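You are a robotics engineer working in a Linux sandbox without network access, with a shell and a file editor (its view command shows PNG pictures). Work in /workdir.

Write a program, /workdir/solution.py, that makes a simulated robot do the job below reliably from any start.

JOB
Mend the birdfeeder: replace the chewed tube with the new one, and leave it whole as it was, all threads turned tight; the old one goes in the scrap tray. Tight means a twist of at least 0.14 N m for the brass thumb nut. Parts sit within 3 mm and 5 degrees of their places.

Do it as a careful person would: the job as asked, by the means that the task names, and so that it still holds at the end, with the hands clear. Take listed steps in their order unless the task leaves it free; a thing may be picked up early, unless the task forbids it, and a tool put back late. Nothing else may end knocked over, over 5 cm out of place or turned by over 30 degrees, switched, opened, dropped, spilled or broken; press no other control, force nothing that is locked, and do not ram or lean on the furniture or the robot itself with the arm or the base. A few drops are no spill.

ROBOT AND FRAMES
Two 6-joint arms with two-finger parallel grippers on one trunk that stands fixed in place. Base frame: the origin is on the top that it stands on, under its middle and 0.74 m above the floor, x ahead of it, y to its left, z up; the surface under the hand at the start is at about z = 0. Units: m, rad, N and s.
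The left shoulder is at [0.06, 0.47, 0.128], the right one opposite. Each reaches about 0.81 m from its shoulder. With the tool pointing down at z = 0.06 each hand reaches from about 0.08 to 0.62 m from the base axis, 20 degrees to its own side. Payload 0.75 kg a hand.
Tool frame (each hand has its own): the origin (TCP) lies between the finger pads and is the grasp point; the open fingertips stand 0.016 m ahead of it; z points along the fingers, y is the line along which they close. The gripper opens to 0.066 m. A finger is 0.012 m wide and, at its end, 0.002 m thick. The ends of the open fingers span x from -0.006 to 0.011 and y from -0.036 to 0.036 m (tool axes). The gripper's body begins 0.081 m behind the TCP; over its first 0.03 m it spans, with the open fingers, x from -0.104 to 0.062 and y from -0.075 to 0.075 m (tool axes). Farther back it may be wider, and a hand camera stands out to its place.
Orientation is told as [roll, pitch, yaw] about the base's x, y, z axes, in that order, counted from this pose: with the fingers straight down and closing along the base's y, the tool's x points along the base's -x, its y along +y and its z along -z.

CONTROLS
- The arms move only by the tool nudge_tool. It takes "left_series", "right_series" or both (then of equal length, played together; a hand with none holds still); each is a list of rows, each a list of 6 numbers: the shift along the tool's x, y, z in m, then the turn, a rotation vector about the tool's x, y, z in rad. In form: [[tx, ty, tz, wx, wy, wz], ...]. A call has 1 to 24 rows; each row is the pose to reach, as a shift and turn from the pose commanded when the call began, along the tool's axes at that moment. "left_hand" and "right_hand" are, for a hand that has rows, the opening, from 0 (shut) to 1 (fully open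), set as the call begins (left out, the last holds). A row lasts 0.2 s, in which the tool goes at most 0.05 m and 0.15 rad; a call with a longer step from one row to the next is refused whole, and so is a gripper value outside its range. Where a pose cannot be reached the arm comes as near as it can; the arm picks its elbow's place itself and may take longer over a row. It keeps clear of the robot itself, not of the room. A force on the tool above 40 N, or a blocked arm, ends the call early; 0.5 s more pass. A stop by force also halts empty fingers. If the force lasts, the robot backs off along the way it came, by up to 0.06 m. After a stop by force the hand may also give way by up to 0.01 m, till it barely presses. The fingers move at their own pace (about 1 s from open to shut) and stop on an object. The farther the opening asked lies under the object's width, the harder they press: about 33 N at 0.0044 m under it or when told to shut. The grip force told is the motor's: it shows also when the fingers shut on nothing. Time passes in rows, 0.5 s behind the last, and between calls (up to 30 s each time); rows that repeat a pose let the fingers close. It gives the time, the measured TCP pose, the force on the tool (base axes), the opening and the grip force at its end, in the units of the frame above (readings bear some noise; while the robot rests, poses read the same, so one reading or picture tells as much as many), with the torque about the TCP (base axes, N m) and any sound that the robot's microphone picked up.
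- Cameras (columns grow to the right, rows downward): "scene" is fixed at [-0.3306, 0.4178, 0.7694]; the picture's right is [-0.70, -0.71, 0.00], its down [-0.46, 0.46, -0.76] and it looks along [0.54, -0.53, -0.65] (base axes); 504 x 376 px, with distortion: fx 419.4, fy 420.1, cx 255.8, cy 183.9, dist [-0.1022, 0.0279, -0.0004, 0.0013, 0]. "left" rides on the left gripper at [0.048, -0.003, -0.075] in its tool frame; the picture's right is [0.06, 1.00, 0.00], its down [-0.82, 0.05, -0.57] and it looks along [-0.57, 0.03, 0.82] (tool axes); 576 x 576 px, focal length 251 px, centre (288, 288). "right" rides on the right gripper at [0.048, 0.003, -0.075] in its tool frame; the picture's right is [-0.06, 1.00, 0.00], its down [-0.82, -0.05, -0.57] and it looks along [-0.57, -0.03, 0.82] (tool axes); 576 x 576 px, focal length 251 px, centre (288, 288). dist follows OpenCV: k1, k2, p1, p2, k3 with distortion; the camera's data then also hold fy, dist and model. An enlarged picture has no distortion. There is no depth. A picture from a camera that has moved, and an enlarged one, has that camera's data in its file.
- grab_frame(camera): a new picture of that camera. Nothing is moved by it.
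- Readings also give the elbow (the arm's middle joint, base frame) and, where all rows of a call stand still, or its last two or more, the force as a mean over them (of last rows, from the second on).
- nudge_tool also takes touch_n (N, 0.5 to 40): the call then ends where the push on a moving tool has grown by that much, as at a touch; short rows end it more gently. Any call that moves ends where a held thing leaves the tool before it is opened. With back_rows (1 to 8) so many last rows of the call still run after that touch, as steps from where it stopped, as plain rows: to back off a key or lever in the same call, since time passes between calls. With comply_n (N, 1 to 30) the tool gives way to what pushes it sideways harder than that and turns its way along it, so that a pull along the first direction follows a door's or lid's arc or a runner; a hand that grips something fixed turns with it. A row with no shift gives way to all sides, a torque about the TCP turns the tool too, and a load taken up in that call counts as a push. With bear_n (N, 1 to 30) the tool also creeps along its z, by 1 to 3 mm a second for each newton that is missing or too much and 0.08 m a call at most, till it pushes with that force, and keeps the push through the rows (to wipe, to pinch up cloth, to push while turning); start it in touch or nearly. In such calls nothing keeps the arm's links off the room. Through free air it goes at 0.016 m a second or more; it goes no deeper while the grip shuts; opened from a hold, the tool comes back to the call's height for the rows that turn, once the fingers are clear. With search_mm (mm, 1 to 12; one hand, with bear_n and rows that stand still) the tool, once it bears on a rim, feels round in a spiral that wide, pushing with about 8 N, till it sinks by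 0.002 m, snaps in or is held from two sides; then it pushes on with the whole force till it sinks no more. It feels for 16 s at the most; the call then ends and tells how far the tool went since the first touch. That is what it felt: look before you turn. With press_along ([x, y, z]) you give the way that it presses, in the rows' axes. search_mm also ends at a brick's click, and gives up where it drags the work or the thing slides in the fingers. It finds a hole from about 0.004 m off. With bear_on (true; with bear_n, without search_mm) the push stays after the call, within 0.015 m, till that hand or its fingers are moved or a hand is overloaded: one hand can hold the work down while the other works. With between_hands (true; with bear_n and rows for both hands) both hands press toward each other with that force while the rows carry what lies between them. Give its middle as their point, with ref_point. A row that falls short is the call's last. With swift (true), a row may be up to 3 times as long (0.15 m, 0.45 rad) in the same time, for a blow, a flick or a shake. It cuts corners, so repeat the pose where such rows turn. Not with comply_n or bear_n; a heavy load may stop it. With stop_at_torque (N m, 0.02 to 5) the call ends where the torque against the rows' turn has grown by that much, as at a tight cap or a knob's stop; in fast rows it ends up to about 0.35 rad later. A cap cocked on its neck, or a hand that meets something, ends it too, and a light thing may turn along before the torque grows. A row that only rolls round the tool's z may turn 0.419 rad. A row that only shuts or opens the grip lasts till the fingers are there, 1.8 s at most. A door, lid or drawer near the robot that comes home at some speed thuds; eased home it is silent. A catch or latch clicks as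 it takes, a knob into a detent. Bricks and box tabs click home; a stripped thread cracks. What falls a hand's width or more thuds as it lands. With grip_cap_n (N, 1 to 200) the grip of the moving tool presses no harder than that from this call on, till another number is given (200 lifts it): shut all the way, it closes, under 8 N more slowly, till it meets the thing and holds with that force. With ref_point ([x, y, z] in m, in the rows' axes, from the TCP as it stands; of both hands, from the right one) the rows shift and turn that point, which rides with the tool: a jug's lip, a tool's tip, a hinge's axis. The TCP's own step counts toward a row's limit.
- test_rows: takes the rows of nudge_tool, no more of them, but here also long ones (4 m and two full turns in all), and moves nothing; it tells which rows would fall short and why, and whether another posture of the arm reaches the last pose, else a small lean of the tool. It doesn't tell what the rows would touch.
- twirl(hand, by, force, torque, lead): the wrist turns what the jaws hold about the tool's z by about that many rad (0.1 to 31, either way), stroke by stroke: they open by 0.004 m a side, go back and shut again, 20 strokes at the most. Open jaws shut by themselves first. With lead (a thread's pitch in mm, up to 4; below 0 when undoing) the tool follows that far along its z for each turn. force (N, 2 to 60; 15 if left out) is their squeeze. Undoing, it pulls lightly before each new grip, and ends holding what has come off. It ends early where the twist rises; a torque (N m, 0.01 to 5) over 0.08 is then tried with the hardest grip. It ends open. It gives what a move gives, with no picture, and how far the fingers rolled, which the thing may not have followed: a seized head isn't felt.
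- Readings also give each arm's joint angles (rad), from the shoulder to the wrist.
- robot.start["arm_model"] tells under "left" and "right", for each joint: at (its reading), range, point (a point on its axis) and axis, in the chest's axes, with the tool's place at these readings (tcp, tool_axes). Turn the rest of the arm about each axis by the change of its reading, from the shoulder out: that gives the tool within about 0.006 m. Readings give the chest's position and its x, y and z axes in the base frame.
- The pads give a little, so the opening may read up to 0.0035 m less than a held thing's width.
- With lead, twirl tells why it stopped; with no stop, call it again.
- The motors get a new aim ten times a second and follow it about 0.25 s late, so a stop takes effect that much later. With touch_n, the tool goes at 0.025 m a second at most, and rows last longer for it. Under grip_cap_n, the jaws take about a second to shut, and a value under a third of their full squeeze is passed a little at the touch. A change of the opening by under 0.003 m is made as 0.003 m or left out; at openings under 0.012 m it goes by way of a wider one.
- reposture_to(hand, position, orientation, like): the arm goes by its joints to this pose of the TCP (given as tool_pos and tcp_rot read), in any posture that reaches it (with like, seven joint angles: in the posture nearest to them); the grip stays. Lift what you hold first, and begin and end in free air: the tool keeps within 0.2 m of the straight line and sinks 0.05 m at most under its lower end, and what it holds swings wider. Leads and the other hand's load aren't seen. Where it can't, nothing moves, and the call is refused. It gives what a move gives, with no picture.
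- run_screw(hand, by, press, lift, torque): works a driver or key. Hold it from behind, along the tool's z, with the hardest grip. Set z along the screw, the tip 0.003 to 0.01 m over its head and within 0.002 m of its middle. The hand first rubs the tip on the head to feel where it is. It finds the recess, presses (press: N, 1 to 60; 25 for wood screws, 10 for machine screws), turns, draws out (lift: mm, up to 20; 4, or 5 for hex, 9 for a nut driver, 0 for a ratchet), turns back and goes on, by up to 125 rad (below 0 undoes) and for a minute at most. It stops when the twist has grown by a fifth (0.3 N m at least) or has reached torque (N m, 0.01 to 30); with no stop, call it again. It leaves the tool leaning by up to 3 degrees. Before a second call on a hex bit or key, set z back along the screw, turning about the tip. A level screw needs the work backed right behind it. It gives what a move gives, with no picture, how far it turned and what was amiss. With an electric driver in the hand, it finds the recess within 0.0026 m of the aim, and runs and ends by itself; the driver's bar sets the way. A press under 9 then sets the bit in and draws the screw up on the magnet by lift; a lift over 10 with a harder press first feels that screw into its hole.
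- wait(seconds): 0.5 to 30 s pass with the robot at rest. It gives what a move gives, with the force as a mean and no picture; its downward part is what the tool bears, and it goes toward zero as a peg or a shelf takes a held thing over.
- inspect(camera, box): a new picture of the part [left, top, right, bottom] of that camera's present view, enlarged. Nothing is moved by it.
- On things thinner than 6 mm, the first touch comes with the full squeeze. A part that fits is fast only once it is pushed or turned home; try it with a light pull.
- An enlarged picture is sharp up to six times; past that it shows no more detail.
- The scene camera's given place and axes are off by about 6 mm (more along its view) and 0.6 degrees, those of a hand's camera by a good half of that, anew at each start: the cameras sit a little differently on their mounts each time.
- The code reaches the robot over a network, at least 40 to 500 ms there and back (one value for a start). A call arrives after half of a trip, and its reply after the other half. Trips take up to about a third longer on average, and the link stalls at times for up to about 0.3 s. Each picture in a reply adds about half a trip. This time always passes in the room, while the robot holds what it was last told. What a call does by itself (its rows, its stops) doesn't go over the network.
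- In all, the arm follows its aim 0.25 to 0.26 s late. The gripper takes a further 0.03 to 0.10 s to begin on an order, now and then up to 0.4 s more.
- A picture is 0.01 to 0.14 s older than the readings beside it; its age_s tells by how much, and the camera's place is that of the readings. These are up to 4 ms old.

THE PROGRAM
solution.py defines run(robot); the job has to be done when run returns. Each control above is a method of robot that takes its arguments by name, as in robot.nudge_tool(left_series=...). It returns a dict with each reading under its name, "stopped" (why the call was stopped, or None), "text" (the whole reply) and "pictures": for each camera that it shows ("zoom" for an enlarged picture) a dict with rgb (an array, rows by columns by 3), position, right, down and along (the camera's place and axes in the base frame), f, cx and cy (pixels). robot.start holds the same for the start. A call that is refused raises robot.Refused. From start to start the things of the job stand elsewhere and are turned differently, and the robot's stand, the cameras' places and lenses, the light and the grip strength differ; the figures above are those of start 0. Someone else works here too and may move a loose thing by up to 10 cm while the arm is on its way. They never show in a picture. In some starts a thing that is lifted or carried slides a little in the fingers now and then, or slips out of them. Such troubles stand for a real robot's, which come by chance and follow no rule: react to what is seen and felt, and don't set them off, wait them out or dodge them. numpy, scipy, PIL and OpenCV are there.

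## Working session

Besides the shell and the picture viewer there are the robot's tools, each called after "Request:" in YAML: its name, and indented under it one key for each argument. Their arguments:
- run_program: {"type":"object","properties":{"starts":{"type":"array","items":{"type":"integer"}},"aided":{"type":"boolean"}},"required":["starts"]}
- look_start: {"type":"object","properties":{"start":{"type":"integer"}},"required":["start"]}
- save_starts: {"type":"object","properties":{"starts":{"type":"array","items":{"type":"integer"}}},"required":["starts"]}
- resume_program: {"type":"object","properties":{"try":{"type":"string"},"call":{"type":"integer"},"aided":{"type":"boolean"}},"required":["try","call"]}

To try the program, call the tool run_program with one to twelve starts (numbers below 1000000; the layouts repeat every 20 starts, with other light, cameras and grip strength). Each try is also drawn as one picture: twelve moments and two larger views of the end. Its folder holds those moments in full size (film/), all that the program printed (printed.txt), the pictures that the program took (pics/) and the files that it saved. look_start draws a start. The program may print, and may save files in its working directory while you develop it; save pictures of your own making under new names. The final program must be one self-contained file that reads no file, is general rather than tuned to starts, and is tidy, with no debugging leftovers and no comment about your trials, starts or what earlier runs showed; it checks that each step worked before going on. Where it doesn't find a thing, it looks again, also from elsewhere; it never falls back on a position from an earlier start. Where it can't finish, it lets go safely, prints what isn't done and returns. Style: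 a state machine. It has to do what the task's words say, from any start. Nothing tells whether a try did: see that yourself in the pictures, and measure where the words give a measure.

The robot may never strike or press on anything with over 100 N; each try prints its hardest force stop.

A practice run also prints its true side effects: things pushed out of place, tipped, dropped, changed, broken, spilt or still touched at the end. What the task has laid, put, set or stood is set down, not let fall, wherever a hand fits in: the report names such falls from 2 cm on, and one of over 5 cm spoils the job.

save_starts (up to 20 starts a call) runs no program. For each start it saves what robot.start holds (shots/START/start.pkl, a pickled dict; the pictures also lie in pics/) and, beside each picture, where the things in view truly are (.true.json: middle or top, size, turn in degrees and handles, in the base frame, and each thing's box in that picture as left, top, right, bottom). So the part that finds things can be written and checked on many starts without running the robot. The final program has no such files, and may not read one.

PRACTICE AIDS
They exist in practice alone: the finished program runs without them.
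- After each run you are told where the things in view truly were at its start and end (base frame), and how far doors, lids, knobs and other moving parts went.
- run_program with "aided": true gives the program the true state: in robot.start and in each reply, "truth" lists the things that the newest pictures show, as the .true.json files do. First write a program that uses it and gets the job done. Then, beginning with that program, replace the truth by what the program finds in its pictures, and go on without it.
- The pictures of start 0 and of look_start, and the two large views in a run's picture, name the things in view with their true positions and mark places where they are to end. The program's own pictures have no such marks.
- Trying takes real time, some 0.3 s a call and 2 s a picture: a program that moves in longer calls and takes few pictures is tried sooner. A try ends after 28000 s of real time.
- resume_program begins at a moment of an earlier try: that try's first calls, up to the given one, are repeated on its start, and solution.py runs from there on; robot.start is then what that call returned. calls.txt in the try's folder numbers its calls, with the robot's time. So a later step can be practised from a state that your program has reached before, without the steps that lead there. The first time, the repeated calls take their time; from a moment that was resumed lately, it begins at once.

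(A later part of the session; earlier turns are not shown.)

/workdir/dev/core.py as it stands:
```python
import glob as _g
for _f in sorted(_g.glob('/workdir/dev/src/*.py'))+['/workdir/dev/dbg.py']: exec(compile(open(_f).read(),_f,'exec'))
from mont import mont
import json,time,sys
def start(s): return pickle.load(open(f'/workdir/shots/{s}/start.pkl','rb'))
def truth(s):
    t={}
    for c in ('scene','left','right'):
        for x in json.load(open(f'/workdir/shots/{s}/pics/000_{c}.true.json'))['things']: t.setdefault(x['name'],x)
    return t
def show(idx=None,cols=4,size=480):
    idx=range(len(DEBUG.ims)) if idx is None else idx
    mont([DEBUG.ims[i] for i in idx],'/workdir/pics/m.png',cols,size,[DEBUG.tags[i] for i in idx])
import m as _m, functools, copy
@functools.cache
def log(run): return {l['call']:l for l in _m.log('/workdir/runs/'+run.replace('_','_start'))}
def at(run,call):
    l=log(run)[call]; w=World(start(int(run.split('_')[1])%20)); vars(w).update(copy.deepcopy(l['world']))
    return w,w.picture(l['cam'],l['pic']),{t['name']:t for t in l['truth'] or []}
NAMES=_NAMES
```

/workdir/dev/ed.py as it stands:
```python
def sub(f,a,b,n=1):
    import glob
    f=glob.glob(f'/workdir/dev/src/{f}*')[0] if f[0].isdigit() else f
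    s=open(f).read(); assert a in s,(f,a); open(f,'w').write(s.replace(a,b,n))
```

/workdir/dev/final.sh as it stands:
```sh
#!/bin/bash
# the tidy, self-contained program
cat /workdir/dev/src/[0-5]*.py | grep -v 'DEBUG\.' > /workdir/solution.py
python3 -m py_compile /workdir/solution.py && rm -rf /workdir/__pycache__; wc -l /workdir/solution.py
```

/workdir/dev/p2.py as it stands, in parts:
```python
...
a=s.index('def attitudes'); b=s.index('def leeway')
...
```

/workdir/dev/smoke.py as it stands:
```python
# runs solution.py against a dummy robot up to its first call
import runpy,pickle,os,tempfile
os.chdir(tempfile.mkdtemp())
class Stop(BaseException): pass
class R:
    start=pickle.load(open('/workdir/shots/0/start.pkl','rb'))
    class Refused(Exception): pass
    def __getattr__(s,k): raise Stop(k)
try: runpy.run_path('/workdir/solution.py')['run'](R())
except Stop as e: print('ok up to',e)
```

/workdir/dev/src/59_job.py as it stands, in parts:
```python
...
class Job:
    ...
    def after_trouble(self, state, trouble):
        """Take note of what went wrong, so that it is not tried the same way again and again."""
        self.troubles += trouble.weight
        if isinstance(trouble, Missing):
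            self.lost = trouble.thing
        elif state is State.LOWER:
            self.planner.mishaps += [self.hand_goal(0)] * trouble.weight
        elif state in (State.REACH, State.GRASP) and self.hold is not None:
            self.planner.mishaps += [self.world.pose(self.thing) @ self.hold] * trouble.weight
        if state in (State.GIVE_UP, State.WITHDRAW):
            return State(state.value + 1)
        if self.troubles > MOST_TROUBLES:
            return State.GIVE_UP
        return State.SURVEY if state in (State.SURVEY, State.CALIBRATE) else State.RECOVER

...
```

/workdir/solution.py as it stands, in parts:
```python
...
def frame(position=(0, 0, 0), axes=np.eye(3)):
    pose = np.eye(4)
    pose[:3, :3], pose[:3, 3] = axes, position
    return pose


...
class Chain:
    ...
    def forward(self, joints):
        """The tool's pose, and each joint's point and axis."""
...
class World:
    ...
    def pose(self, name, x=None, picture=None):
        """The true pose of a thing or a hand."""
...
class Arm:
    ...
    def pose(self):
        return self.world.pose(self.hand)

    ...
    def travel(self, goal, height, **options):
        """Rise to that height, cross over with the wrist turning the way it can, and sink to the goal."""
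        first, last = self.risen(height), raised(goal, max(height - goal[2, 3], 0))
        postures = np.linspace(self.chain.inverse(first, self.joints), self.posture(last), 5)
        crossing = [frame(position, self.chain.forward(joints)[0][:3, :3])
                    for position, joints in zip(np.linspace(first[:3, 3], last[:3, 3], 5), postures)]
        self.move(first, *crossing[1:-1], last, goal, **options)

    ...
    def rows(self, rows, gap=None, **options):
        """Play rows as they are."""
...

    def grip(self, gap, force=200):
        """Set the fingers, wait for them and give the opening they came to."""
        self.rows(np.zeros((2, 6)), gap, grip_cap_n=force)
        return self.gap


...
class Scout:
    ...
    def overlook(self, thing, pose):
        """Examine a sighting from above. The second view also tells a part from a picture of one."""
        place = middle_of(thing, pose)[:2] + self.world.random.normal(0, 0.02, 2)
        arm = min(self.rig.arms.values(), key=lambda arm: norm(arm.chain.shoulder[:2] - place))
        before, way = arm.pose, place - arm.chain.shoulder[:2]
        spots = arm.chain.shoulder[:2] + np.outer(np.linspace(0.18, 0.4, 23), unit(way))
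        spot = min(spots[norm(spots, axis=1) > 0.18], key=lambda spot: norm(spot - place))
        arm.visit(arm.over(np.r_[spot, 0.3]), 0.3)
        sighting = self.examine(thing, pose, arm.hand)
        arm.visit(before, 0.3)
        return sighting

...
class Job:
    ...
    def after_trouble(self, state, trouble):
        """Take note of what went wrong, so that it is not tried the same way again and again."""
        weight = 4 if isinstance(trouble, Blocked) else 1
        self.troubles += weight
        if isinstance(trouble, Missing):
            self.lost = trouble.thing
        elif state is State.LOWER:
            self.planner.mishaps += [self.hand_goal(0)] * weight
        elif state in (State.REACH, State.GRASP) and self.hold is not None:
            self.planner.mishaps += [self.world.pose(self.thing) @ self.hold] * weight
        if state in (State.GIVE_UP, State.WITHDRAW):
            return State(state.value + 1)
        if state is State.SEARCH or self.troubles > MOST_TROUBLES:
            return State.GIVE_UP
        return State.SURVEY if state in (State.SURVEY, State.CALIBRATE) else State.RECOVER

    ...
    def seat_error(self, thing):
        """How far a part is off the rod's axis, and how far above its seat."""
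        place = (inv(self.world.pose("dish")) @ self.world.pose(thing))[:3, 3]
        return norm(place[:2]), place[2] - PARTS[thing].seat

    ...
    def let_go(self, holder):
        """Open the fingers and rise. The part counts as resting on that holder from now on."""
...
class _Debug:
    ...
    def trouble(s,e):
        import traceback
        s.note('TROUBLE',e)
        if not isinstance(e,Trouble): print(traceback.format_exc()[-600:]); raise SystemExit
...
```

```bash
cd /workdir/dev; PYTHONPATH=. python3 - <<'E'
from ed import sub
sub('59','''        self.troubles += trouble.weight
''','''        weight = trouble.weight if isinstance(trouble, Trouble) else 1
        self.troubles += weight
''')
sub('59','] * trouble.weight','] * weight',2)
sub('55','''        spot = min(spots[norm(spots, axis=1) > 0.18], key=lambda spot: norm(spot - place))
''','''        spots = spots[(norm(spots, axis=1) > 0.18) & (abs(spots[:, 1]) < abs(arm.chain.shoulder[1]) + 0.19)]
        spot = spots[norm(spots - place, axis=1).argmin()]
''')
sub('50','''        """Rise to that height, cross over with the wrist turning the way it can, and sink to the goal."""''',
'''        """Rise to that height, cross in front of the shoulder with the wrist turning the way it can, and sink."""''')
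sub('50','''        crossing = [frame(position, self.chain.forward(joints)[0][:3, :3])
                    for position, joints in zip(np.linspace(first[:3, 3], last[:3, 3], 5), postures)]
''','''        offsets = np.linspace(first[:3, 3], last[:3, 3], 5) - self.chain.shoulder
        offsets[:, 0] = np.maximum(offsets[:, 0], np.sqrt(np.maximum(0.18 ** 2 - offsets[:, 1] ** 2, 0)))
        crossing = [frame(self.chain.shoulder + offset, self.chain.forward(joints)[0][:3, :3])
                    for offset, joints in zip(offsets, postures)]
''')
sub('50','''    def grip(self, gap, force=200):
        """Set the fingers, wait for them and give the opening they came to."""
        self.rows(np.zeros((2, 6)), gap, grip_cap_n=force)''','''    def grip(self, gap):
        """Set the fingers, wait for them and give the opening they came to."""
        self.rows(np.zeros((2, 6)), gap, grip_cap_n=200)''')
E
./final.sh && python3 smoke.py; cd ..; grep -n "DEBUG\|truth\|open(\|pickle" solution.py; awk 'length>120{print FILENAME": "FNR}' solution.py; python3 -m pyflakes solution.py 2>&1 | head; python3 - <<'E'
import re,ast,collections
s=open('/workdir/solution.py').read(); t=ast.parse(s)
names={n.name for n in ast.walk(t) if isinstance(n,(ast.FunctionDef,ast.ClassDef))}|{n.id for n in ast.walk(t) if isinstance(n,ast.Name) and isinstance(n.ctx,ast.Store)}|{a.arg for n in ast.walk(t) if isinstance(n,ast.arguments) for a in n.args}
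print('used once:',[n for n in names if len(re.findall(r'\b'+n+r'\b',s,re.I))<2])
E
grep -n "#" solution.py | grep -v "# ---" | cut -c1-150 | head -40
```

```text
1807 /workdir/solution.py
ok up to nudge_tool
solution.py: 1366
python3.13: No module named pyflakes
used once: []
140:# Where each part has to end, in the order in which they get there.
145:# For each part: the height of its seat in the dish, the height at which it meets what guides it there,
146:# its width and the fingers' opening, the point of the tool that goes to that height on its axis,
147:# and how exactly it has to be met.
157:#
158:# An edge is a function of the eye's place in the thing's frame. It gives points, tangents and
159:# outward directions. It is listed with the picture channel in which it shows, and with +1 where
160:# that channel is higher inside than outside. Sizes here are in millimetres.
162:# The parts of a ring, by the cosine between its outward direction and the way to the eye.
256:# The edges of the parts that may come to lie on their side, when they do.
262:# The solids that hide what lies behind them: (low, high, radius below, radius above).
272:# Each thing's radius and height, and the pitch of the grid on which it is searched for, in metres.
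277:# Each part's colour: the bounds of log(red / green) and of log(green / blue), and the heights on its axis that show it.
285:# How many times rougher than the turned parts an outline is.
288:# One fingertip in the tool's frame, counted from its pad: the inner and the outer front corner,
289:# the back corner, and the ways along which the front and the back outline leave them.
636:            # Each edge may also seem shifted outward as a whole, by blur and shading.
728:        # Narrow patches do not count: they may be plain parts of a thing that has the table's colour.
1026:# Where the left hand goes to look round. The right hand mirrors it.
1029:# The turn that swaps a tube's two bands, after which it looks almost the same.
1239:        # Wherever the table was not seen bare, something tall may stand.
1348:    # -- where things are
1389:    # -- what to do next
1457:    # -- moves that the states share
1515:    # -- the states
1687:            # A third of a turn, where the wrist allows it, starts the nut on its thread before it is let go.
```

```bash
cd /workdir/dev; PYTHONPATH=. python3 - <<'E'
from ed import sub
sub('59','''        near = 0.07 if (thing, due) == ("nut", "new") else 0.16
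        return not self.world.holder[thing] and (self.world.pose(thing)[2, 3] > 0.05 or self.seat_error(thing)[0] < near)
''','''        near = self.seat_error(thing)[0] < (0.07 if (thing, due) == ("nut", "new") else 0.16)
        return self.world.holder[thing] is None and (near or self.world.pose(thing)[2, 3] > 0.05)
''')
sub('59','''            if self.tight:
                self.let_go("dish")''','''            if self.tight:
                print(f"The thumb nut took a twist of {min(twists[-2:]):.2f} N m.")
                self.let_go("dish")''')
E
./final.sh && python3 smoke.py; sed -n 1290,1347p ../solution.py
```

```text
1808 /workdir/solution.py
ok up to nudge_tool
        merit = np.minimum(margin, 0.08) - 0.01 * abs(cells[:, 1]) - 0.3 * abs(stretch[usable] - 0.24)
        if thing == "nut" and self.world.holder["old"] == "dish":
            merit = np.minimum(merit, np.minimum(merit, 2.5 * (norm(cells[:, None] - cells, axis=2) - 0.1)).max(1))
        return cells[merit.argmax()]


# ---------------------------------------------------------------- the job

State = enum.Enum("State", "SURVEY CALIBRATE CHOOSE REACH GRASP UNSCREW LIFT CARRY LOWER SEAT RELEASE SCREW_ON "
                           "TIGHTEN INSPECT RECOVER SEARCH GIVE_UP WITHDRAW END")

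THREAD_LENGTH = 0.004
MOST_TROUBLES = 14
MOST_ERRANDS = 30


class Job:
    """The state machine. Each state is a method that checks its own work and gives the next state.

    The work is a series of errands, in each of which one arm brings one part to the table, the tray or the dish.
    The arm on the tray's side, the scrapper, takes the chewed tube. The other one, the fitter, does the rest.
    """

    def __init__(self, robot):
        self.rig = Rig(robot)
        self.world, self.scout = self.rig.world, Scout(self.rig)
        self.overviews, self.planner, self.fitter, self.scrapper = [], None, None, None
        self.arm = self.thing = self.target = self.attitude = self.hold = self.goal = None
        self.placed, self.skipped, self.laid_down = set(), set(), set()
        self.tight, self.perch_yaw, self.lost, self.troubles, self.errands = False, None, None, 0, 0

    def run(self, state=State.SURVEY):
        while state is not State.END:
            try:
                state = getattr(self, state.name.lower())()
            except Exception as trouble:
                print(f"{state.name}: {trouble}")
                state = self.after_trouble(state, trouble)
        undone = [f"the {NAMES[thing]} is not in its place" for thing in PLACES if thing not in self.placed]
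        undone += ["the thumb nut is not tight"] * (not self.tight)
        print("Not done: " + "; ".join(undone) if undone else "The feeder is mended.")

    def after_trouble(self, state, trouble):
        """Take note of what went wrong, so that it is not tried the same way again and again."""
        weight = trouble.weight if isinstance(trouble, Trouble) else 1
        self.troubles += weight
        if isinstance(trouble, Missing):
            self.lost = trouble.thing
        elif state is State.LOWER:
            self.planner.mishaps += [self.hand_goal(0)] * weight
        elif state in (State.REACH, State.GRASP) and self.hold is not None:
            self.planner.mishaps += [self.world.pose(self.thing) @ self.hold] * weight
        if state in (State.GIVE_UP, State.WITHDRAW):
            return State(state.value + 1)
        if self.troubles > MOST_TROUBLES:
            return State.GIVE_UP
        return State.SURVEY if state in (State.SURVEY, State.CALIBRATE) else State.RECOVER
```

Request:
run_program:
  starts: [3040,3141,3242,3343,3444,3545,3646,3747,3848,3949]

```text
start 3040: the program ran to its end; ended at 698 s after 428 calls; force stops 0; side effects: none; picture: runs/026_start3040/film.png
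truly, at the start (base frame, m): new tube middle [0.173, 0.26, 0.06], turned -116.0 degrees; feeder roof middle [0.15, 0.03, 0.142], turned -90.0 degrees; brass thumb nut middle [0.15, 0.03, 0.184], turned -90.0 degrees; chewed tube middle [0.15, 0.03, 0.066], turned -90.0 degrees; scrap top [0.15, -0.24, 0.004], turned -90.0 degrees; feeder leaflet middle [0.462, -0.042, 0.133], turned -73.0 degrees; feeder dish middle [0.15, 0.03, 0.086], turned -90.0 degrees; scrap tray middle [0.15, -0.24, 0.02], turned -90.0 degrees; bird seed carton middle [0.53, 0.4, 0.095], turned -78.0 degrees
truly, at the end (base frame, m): new tube middle [0.153, 0.027, 0.066], turned -92.0 degrees; feeder roof middle [0.153, 0.028, 0.142], turned -99.0 degrees; brass thumb nut middle [0.153, 0.028, 0.184], turned 147.0 degrees; chewed tube middle [0.15, -0.236, 0.064], turned -135.0 degrees; scrap top [0.15, -0.24, 0.004], turned -90.0 degrees; bird seed carton middle [0.53, 0.4, 0.095], turned -78.0 degrees; scrap tray middle [0.15, -0.24, 0.02], turned -90.0 degrees
LIFT: the left hand was stopped: stopped in row 10 (left hand): the held thing left the tool; the commanded pose is now the measured one
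The thumb nut took a twist of 0.37 N m.
The feeder is mended.

start 3141: the program ran to its end; ended at 1930 s after 739 calls; force stops 0; side effects: none; picture: runs/026_start3141/film.png
truly, at the start (base frame, m): new tube middle [0.239, 0.269, 0.06], turned 43.0 degrees; feeder roof middle [0.15, 0.08, 0.142], turned -90.0 degrees; brass thumb nut middle [0.15, 0.08, 0.184], turned -90.0 degrees; chewed tube middle [0.15, 0.08, 0.066], turned -90.0 degrees; scrap top [0.15, -0.19, 0.004], turned -90.0 degrees; feeder leaflet middle [0.441, 0.068, 0.133], turned -94.0 degrees; bird seed carton middle [0.53, 0.45, 0.095], turned -78.0 degrees; feeder dish middle [0.15, 0.08, 0.086], turned -90.0 degrees; scrap tray middle [0.15, -0.19, 0.02], turned -90.0 degrees
truly, at the end (base frame, m): new tube middle [0.15, 0.081, 0.066], turned 89.0 degrees; feeder roof middle [0.149, 0.08, 0.142], turned -93.0 degrees; brass thumb nut middle [0.149, 0.079, 0.184], turned 138.0 degrees; chewed tube middle [0.149, -0.184, 0.064], turned -119.0 degrees; scrap top [0.15, -0.19, 0.004], turned -90.0 degrees; bird seed carton middle [0.53, 0.45, 0.095], turned -78.0 degrees; scrap tray middle [0.15, -0.19, 0.02], turned -90.0 degrees
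CALIBRATE: the new tube cannot be found
CALIBRATE: the new tube cannot be found
The thumb nut took a twist of 0.25 N m.
The feeder is mended.

start 3242: the program ran to its end; ended at 717 s after 390 calls; force stops 0; side effects: none; picture: runs/026_start3242/film.png
truly, at the start (base frame, m): new tube middle [0.132, 0.183, 0.06], turned -172.0 degrees; feeder roof middle [0.15, 0.03, 0.142], turned -90.0 degrees; brass thumb nut middle [0.15, 0.03, 0.184], turned -90.0 degrees; chewed tube middle [0.15, 0.03, 0.066], turned -90.0 degrees; scrap top [0.15, -0.24, 0.004], turned -90.0 degrees; feeder leaflet middle [0.469, 0.068, 0.133], turned -81.0 degrees; feeder dish middle [0.15, 0.03, 0.086], turned -90.0 degrees; scrap tray middle [0.15, -0.24, 0.02], turned -90.0 degrees; bird seed carton middle [0.53, 0.4, 0.095], turned -78.0 degrees
truly, at the end (base frame, m): new tube middle [0.151, 0.027, 0.066], turned -94.0 degrees; feeder roof middle [0.152, 0.026, 0.142], turned -103.0 degrees; brass thumb nut middle [0.152, 0.026, 0.184], turned 137.0 degrees; chewed tube middle [0.152, -0.239, 0.064], turned -136.0 degrees; scrap top [0.15, -0.24, 0.004], turned -90.0 degrees; bird seed carton middle [0.53, 0.4, 0.095], turned -78.0 degrees; scrap tray middle [0.15, -0.24, 0.02], turned -90.0 degrees
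The thumb nut took a twist of 0.25 N m.
The feeder is mended.

start 3343: the program ran to its end; ended at 694 s after 392 calls; force stops 0; side effects: none; picture: runs/026_start3343/film.png
truly, at the start (base frame, m): new tube middle [0.252, 0.225, 0.06], turned 147.0 degrees; feeder roof middle [0.15, 0.03, 0.142], turned -90.0 degrees; brass thumb nut middle [0.15, 0.03, 0.184], turned -90.0 degrees; chewed tube middle [0.15, 0.03, 0.066], turned -90.0 degrees; scrap top [0.15, -0.24, 0.004], turned -90.0 degrees; feeder leaflet middle [0.454, -0.069, 0.133], turned -87.0 degrees; feeder dish middle [0.15, 0.03, 0.086], turned -90.0 degrees; scrap tray middle [0.15, -0.24, 0.02], turned -90.0 degrees; bird seed carton middle [0.53, 0.4, 0.095], turned -78.0 degrees
truly, at the end (base frame, m): new tube middle [0.151, 0.031, 0.066], turned 86.0 degrees; feeder roof middle [0.15, 0.03, 0.142], turned -102.0 degrees; brass thumb nut middle [0.15, 0.03, 0.184], turned 148.0 degrees; chewed tube middle [0.151, -0.237, 0.064], turned -136.0 degrees; scrap top [0.15, -0.24, 0.004], turned -90.0 degrees; bird seed carton middle [0.53, 0.4, 0.095], turned -78.0 degrees; scrap tray middle [0.15, -0.24, 0.02], turned -90.0 degrees
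The thumb nut took a twist of 0.30 N m.
The feeder is mended.

start 3444: the program ran to its end; ended at 2707 s after 689 calls; force stops 0; side effects: none; picture: runs/026_start3444/film.png
truly, at the start (base frame, m): new tube middle [0.107, -0.271, 0.06], turned 69.0 degrees; feeder roof middle [0.15, -0.03, 0.142], turned 90.0 degrees; brass thumb nut middle [0.15, -0.03, 0.184], turned 90.0 degrees; chewed tube middle [0.15, -0.03, 0.066], turned 90.0 degrees; scrap top [0.15, 0.24, 0.004], turned 90.0 degrees; feeder dish middle [0.15, -0.03, 0.086], turned 90.0 degrees; scrap tray middle [0.15, 0.24, 0.02], turned 90.0 degrees
truly, at the end (base frame, m): new tube middle [0.107, -0.271, 0.06], turned 69.0 degrees; feeder roof middle [0.15, -0.03, 0.142], turned 90.0 degrees; brass thumb nut middle [0.15, -0.03, 0.184], turned 90.0 degrees; chewed tube middle [0.15, -0.03, 0.066], turned 90.0 degrees; scrap top [0.15, 0.24, 0.004], turned 90.0 degrees; scrap tray middle [0.15, 0.24, 0.02], turned 90.0 degrees
CALIBRATE: the new tube cannot be found
CALIBRATE: the new tube cannot be found
CALIBRATE: the new tube cannot be found
CALIBRATE: the new tube cannot be found
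Not done: the chewed tube is not in its place; the new tube is not in its place; the roof is not in its place; the thumb nut is not in its place; the thumb nut is not tight

start 3545: the program ran to its end; ended at 833 s after 421 calls; force stops 0; side effects: none; picture: runs/026_start3545/film.png
truly, at the start (base frame, m): new tube middle [0.212, 0.237, 0.06], turned 24.0 degrees; feeder roof middle [0.15, 0.03, 0.142], turned -90.0 degrees; brass thumb nut middle [0.15, 0.03, 0.184], turned -90.0 degrees; chewed tube middle [0.15, 0.03, 0.066], turned -90.0 degrees; scrap top [0.15, -0.24, 0.004], turned -90.0 degrees; feeder leaflet middle [0.464, -0.065, 0.133], turned -78.0 degrees; feeder dish middle [0.15, 0.03, 0.086], turned -90.0 degrees; scrap tray middle [0.15, -0.24, 0.02], turned -90.0 degrees; bird seed carton middle [0.53, 0.4, 0.095], turned -78.0 degrees
truly, at the end (base frame, m): new tube middle [0.157, 0.021, 0.066], turned 81.0 degrees; feeder roof middle [0.157, 0.021, 0.142], turned -108.0 degrees; brass thumb nut middle [0.157, 0.022, 0.184], turned 150.0 degrees; chewed tube middle [0.153, -0.238, 0.064], turned -136.0 degrees; scrap top [0.15, -0.24, 0.004], turned -90.0 degrees; bird seed carton middle [0.53, 0.4, 0.095], turned -78.0 degrees; scrap tray middle [0.15, -0.24, 0.02], turned -90.0 degrees
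The thumb nut took a twist of 0.32 N m.
The feeder is mended.

start 3646: the program ran to its end; ended at 664 s after 397 calls; force stops 0; side effects: none; picture: runs/026_start3646/film.png
truly, at the start (base frame, m): new tube middle [0.209, 0.198, 0.06], turned -42.0 degrees; feeder roof middle [0.15, 0.03, 0.142], turned -90.0 degrees; brass thumb nut middle [0.15, 0.03, 0.184], turned -90.0 degrees; chewed tube middle [0.15, 0.03, 0.066], turned -90.0 degrees; scrap top [0.15, -0.24, 0.004], turned -90.0 degrees; feeder leaflet middle [0.45, -0.056, 0.133], turned -74.0 degrees; feeder dish middle [0.15, 0.03, 0.086], turned -90.0 degrees; scrap tray middle [0.15, -0.24, 0.02], turned -90.0 degrees; bird seed carton middle [0.53, 0.4, 0.095], turned -78.0 degrees
truly, at the end (base frame, m): new tube middle [0.153, 0.024, 0.066], turned -93.0 degrees; feeder roof middle [0.153, 0.025, 0.142], turned -101.0 degrees; brass thumb nut middle [0.153, 0.025, 0.184], turned 134.0 degrees; chewed tube middle [0.149, -0.236, 0.064], turned -120.0 degrees; scrap top [0.15, -0.24, 0.004], turned -90.0 degrees; bird seed carton middle [0.53, 0.4, 0.095], turned -78.0 degrees; scrap tray middle [0.15, -0.24, 0.02], turned -90.0 degrees
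The thumb nut took a twist of 0.27 N m.
The feeder is mended.

start 3747: the program ran to its end; ended at 728 s after 412 calls; force stops 0; side effects: none; picture: runs/026_start3747/film.png
truly, at the start (base frame, m): new tube middle [0.217, 0.278, 0.06], turned 87.0 degrees; feeder roof middle [0.15, 0.03, 0.142], turned -90.0 degrees; brass thumb nut middle [0.15, 0.03, 0.184], turned -90.0 degrees; chewed tube middle [0.15, 0.03, 0.066], turned -90.0 degrees; scrap top [0.15, -0.24, 0.004], turned -90.0 degrees; feeder leaflet middle [0.425, 0.033, 0.133], turned -107.0 degrees; feeder dish middle [0.15, 0.03, 0.086], turned -90.0 degrees; bird seed carton middle [0.53, 0.4, 0.095], turned -78.0 degrees; scrap tray middle [0.15, -0.24, 0.02], turned -90.0 degrees
truly, at the end (base frame, m): new tube middle [0.15, 0.03, 0.066], turned 91.0 degrees; feeder roof middle [0.151, 0.03, 0.142], turned -96.0 degrees; brass thumb nut middle [0.151, 0.03, 0.184], turned 137.0 degrees; chewed tube middle [0.151, -0.234, 0.064], turned -120.0 degrees; scrap top [0.15, -0.24, 0.004], turned -90.0 degrees; bird seed carton middle [0.53, 0.4, 0.095], turned -78.0 degrees; scrap tray middle [0.15, -0.24, 0.02], turned -90.0 degrees
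The thumb nut took a twist of 0.33 N m.
The feeder is mended.

start 3848: the program ran to its end; ended at 712 s after 413 calls; force stops 0; side effects: none; picture: runs/026_start3848/film.png
truly, at the start (base frame, m): new tube middle [0.071, 0.273, 0.06], turned -56.0 degrees; feeder roof middle [0.15, 0.08, 0.142], turned -90.0 degrees; brass thumb nut middle [0.15, 0.08, 0.184], turned -90.0 degrees; chewed tube middle [0.15, 0.08, 0.066], turned -90.0 degrees; scrap top [0.15, -0.19, 0.004], turned -90.0 degrees; bird seed carton middle [0.53, 0.45, 0.095], turned -78.0 degrees; feeder leaflet middle [0.461, 0.1, 0.133], turned -104.0 degrees; feeder dish middle [0.15, 0.08, 0.086], turned -90.0 degrees; scrap tray middle [0.15, -0.19, 0.02], turned -90.0 degrees
truly, at the end (base frame, m): new tube middle [0.157, 0.073, 0.066], turned 87.0 degrees; feeder roof middle [0.156, 0.072, 0.142], turned -101.0 degrees; brass thumb nut middle [0.156, 0.072, 0.184], turned -29.0 degrees; chewed tube middle [0.149, -0.186, 0.064], turned -120.0 degrees; scrap top [0.15, -0.19, 0.004], turned -90.0 degrees; bird seed carton middle [0.53, 0.45, 0.095], turned -78.0 degrees; scrap tray middle [0.15, -0.19, 0.02], turned -90.0 degrees; feeder leaflet middle [0.461, 0.1, 0.133], turned -104.0 degrees
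REACH: the thumb nut is not where it was
LIFT: the left hand was stopped: stopped in row 5 (left hand): the held thing left the tool; the commanded pose is now the measured one
The thumb nut took a twist of 0.33 N m.
The feeder is mended.

start 3949: the program ran to its end; ended at 688 s after 398 calls; force stops 0; side effects: none; picture: runs/026_start3949/film.png
truly, at the start (base frame, m): new tube middle [0.08, 0.189, 0.06], turned 158.0 degrees; feeder roof middle [0.15, 0.03, 0.142], turned -90.0 degrees; brass thumb nut middle [0.15, 0.03, 0.184], turned -90.0 degrees; chewed tube middle [0.15, 0.03, 0.066], turned -90.0 degrees; scrap top [0.15, -0.24, 0.004], turned -90.0 degrees; feeder leaflet middle [0.429, 0.028, 0.133], turned -94.0 degrees; scrap tray middle [0.15, -0.24, 0.02], turned -90.0 degrees; feeder dish middle [0.15, 0.03, 0.086], turned -90.0 degrees
truly, at the end (base frame, m): new tube middle [0.155, 0.026, 0.066], turned 90.0 degrees; feeder roof middle [0.155, 0.025, 0.142], turned -99.0 degrees; brass thumb nut middle [0.155, 0.026, 0.184], turned 134.0 degrees; chewed tube middle [0.151, -0.236, 0.064], turned -120.0 degrees; scrap top [0.15, -0.24, 0.004], turned -90.0 degrees; bird seed carton middle [0.53, 0.4, 0.095], turned -78.0 degrees; scrap tray middle [0.15, -0.24, 0.02], turned -90.0 degrees
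The thumb nut took a twist of 0.27 N m.
The feeder is mended.
```

```bash
cd /workdir/dev; ls ../runs/026_start3444/pics | grep png | head -60 | tr '\n' ' '; echo; ls ../runs/026_start3141/pics | grep png | head -60 | tr '\n' ' '; cat mont.py f1.py; sed -n 1,3p ../runs/026_start3444/calls.txt | cut -c1-200
```

```text
000_left.png 000_right.png 000_scene.png 004_zoom.png 005_zoom.png 006_left.png 007_right.png 008_scene.png 012_left.png 013_right.png 014_scene.png 015_zoom.png 017_left.png 018_zoom.png 019_right.png 020_zoom.png 021_scene.png 022_zoom.png 024_left.png 025_right.png 026_scene.png 027_zoom.png 030_zoom.png 033_zoom.png 035_zoom.png 038_zoom.png 039_zoom.png 040_zoom.png 042_zoom.png 045_zoom.png 048_zoom.png 053_left.png 054_right.png 055_scene.png 056_zoom.png 060_zoom.png 063_zoom.png 066_zoom.png 069_zoom.png 070_zoom.png 072_zoom.png 075_zoom.png 078_zoom.png 083_left.png 084_right.png 085_scene.png 086_zoom.png 087_zoom.png 088_zoom.png 091_zoom.png 094_zoom.png 096_zoom.png 099_zoom.png 101_zoom.png 103_zoom.png 106_zoom.png 110_left.png 111_right.png 112_scene.png 113_zoom.png 
000_left.png 000_right.png 000_scene.png 004_zoom.png 005_zoom.png 006_left.png 007_right.png 008_scene.png 012_left.png 013_right.png 014_scene.png 015_zoom.png 017_left.png 018_zoom.png 019_right.png 020_zoom.png 021_scene.png 022_zoom.png 023_left.png 024_right.png 025_scene.png 026_zoom.png 029_zoom.png 032_zoom.png 034_zoom.png 037_zoom.png 038_zoom.png 039_zoom.png 043_zoom.png 046_zoom.png 048_zoom.png 052_left.png 053_right.png 054_scene.png 055_zoom.png 058_zoom.png 061_zoom.png 064_zoom.png 067_zoom.png 069_zoom.png 072_zoom.png 075_zoom.png 078_zoom.png 080_zoom.png 083_zoom.png 085_zoom.png 088_zoom.png 090_zoom.png 095_left.png 096_right.png 097_scene.png 098_zoom.png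 100_zoom.png 103_zoom.png 105_zoom.png 108_zoom.png 110_zoom.png 112_zoom.png 114_zoom.png 115_zoom.png import sys,pickle,numpy as np,cv2
from PIL import Image
def mont(ims,out,cols=3,size=576,tags=None):
    rows=(len(ims)+cols-1)//cols
    W=np.zeros((rows*size,cols*size,3),np.uint8)
    for i,im in enumerate(ims):
        k=size/max(im.shape[:2]); im=cv2.resize(np.ascontiguousarray(im),None,fx=k,fy=k,interpolation=cv2.INTER_AREA if k<1 else cv2.INTER_CUBIC)[:size,:size].copy()
        if tags: cv2.putText(im,str(tags[i]),(4,16),0,0.55,(0,255,255),1)
        W[i//cols*size:i//cols*size+im.shape[0],i%cols*size:i%cols*size+im.shape[1]]=im
    Image.fromarray(W).save(out)
if __name__=='__main__':
    L=pickle.load(open(sys.argv[1]+'/log.pkl','rb'))
    cols=int(sys.argv[2]); size=int(sys.argv[3])
    idx=[int(a) for a in sys.argv[4:]] or range(len(L))
    mont([L[i]['pic']['rgb'] for i in idx],'/workdir/pics/m.png',cols,size,[f"{i} {L[i]['tag']}" for i in idx])
from core import *
def world_at(run,call):
    w,p,T=at(run,call); w.random=np.random.default_rng(0); return w,p,T
ims=[];tags=[]
for t in sys.argv[1].split(','):
  for s in map(int,sys.argv[2].split(',')):
    run=f'019_{s}'; L=log(run)
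    calls=lambda tag:[c for c,l in L.items() if l['tag']==f'{tag} {t}']
    if not calls('ZOOM3') or (s,t)==(6,'roof'): continue
    w,pz,T=world_at(run,calls('ZOOM3')[0]); C=np.array(T[NAMES[t]]['centre']); w.put(t,upright(C),spread(1,1))
    sc=Scout(type('R',(),dict(world=w))); 
    pics=[world_at(run,c)[1] for c in calls('WHOLE1')+calls('WHOLE2')[-1:]]
    zoom={p.camera:p for p in [world_at(run,c)[1] for c in calls('ZOOM1')+calls('ZOOM2')[-1:]]}; zoom['v']=pz
    got=[]; DEBUG.sighted=lambda th,f: got.append(f); t0=time.time(); sc.close_up=lambda c,th,P: zoom[c]
    o=f"{t} {s} t{T[NAMES[t]]['tilt']}"
    if len(sys.argv)>3:
      for se in ((attitudes(t),SEARCH_PITCH[t]),(fallen_attitudes(t,15),SEARCH_PITCH[t]*(1+(t in TUBES)))):
        sc.sightings(pics,t,*se)
        o+=f" [{time.time()-t0:.0f}s "+' '.join(f"{p.camera[0]}{x*100+12:.0f}{'*' if norm(middle_of(t,P)-C)<.035 else ''}" for x,P,p in got[-1][:4])+']'
    for c in zoom:
        r=sc.examine(t,upright(C),c); x,Q,_=got[-1][0]; o+=f" | {c[0]}{x*100:.0f} {lean(Q)/DEG:.0f}/{heading(Q[:,2])/DEG:.0f}"
    ok=sc.accept(t,Q,pz); Q=w.pose(t)
    o+=f" fit {DEBUG.tags[-1].split(':')[-1]} e{np.round((middle_of(t,Q)-C)*1e3).astype(int)} {lean(Q)/DEG:.0f}/{heading(Q[:,2])/DEG:.0f}"
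    ims.append(DEBUG.ims[-1]); tags.append(f'{s} {t}')
    print(o,flush=True); log.cache_clear(); DEBUG.ims.clear()
pickle.dump((ims,tags),open(f'/tmp/f1_{sys.argv[1]}.pkl','wb'))
1 4.1 s nudge_tool
2 8.2 s nudge_tool
3 8.3 s inspect
```

```bash
cd /workdir/dev; ls; ls /workdir/runs/026_start3444/pics | head -120 | tr '\n' ' '; cat /workdir/runs/026_start3444/printed.txt | head -30; wc -l src/*
```

```text
_res.py
ba1.py
cal1.pkl
col.py
col2.py
col3.py
core.py
db1.py
db2.pkl
db2.py
db3.py
dbg.py
e0.py
e1.py
e10.py
e11.py
e2.py
e3.py
e4.py
e5.py
e6.py
e7.py
e8.py
e9.py
ed.py
em1.py
f1.py
final.sh
fing.py
fing2.py
g1.py
g2.py
g3.py
g3_after.txt
g3_after2.txt
g3_before.txt
g4.py
g5.py
jb.py
k.sh
kin0.py
lib0.py
m.py
mk.sh
mont.py
n.sh
o1.py
o2.py
p1.py
p2.py
p3.py
p4.py
plot.py
prof.py
res.py
rp.py
s.sh
s1.py
s2.py
s3.py
s4.py
s5.py
sl.py
smoke.py
src
src_v1
src_v2
t1.py
t2.py
t3.py
t4.py
t5.py
t6.py
t7.py
t8.py
vis0.py
z1.py
000_left.json 000_left.png 000_right.json 000_right.png 000_scene.json 000_scene.png 004_zoom.json 004_zoom.png 005_zoom.json 005_zoom.png 006_left.json 006_left.png 007_right.json 007_right.png 008_scene.json 008_scene.png 012_left.json 012_left.png 013_right.json 013_right.png 014_scene.json 014_scene.png 015_zoom.json 015_zoom.png 017_left.json 017_left.png 018_zoom.json 018_zoom.png 019_right.json 019_right.png 020_zoom.json 020_zoom.png 021_scene.json 021_scene.png 022_zoom.json 022_zoom.png 024_left.json 024_left.png 025_right.json 025_right.png 026_scene.json 026_scene.png 027_zoom.json 027_zoom.png 030_zoom.json 030_zoom.png 033_zoom.json 033_zoom.png 035_zoom.json 035_zoom.png 038_zoom.json 038_zoom.png 039_zoom.json 039_zoom.png 040_zoom.json 040_zoom.png 042_zoom.json 042_zoom.png 045_zoom.json 045_zoom.png 048_zoom.json 048_zoom.png 053_left.json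 053_left.png 054_right.json 054_right.png 055_scene.json 055_scene.png 056_zoom.json 056_zoom.png 060_zoom.json 060_zoom.png 063_zoom.json 063_zoom.png 066_zoom.json 066_zoom.png 069_zoom.json 069_zoom.png 070_zoom.json 070_zoom.png 072_zoom.json 072_zoom.png 075_zoom.json 075_zoom.png 078_zoom.json 078_zoom.png 083_left.json 083_left.png 084_right.json 084_right.png 085_scene.json 085_scene.png 086_zoom.json 086_zoom.png 087_zoom.json 087_zoom.png 088_zoom.json 088_zoom.png 091_zoom.json 091_zoom.png 094_zoom.json 094_zoom.png 096_zoom.json 096_zoom.png 099_zoom.json 099_zoom.png 101_zoom.json 101_zoom.png 103_zoom.json 103_zoom.png 106_zoom.json 106_zoom.png 110_left.json 110_left.png 111_right.json 111_right.png 112_scene.json 112_scene.png 113_zoom.json 113_zoom.png CALIBRATE: the new tube cannot be found
CALIBRATE: the new tube cannot be found
CALIBRATE: the new tube cannot be found
CALIBRATE: the new tube cannot be found
Not done: the chewed tube is not in its place; the new tube is not in its place; the roof is not in its place; the thumb nut is not in its place; the thumb nut is not tight
    9 src/00_head.py
  122 src/10_geometry.py
  204 src/20_shapes.py
   78 src/30_picture.py
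  305 src/40_world.py
   31 src/45_table.py
  270 src/50_robot.py
  145 src/55_scout.py
  137 src/57_plan.py
  524 src/59_job.py
 1825 total
```

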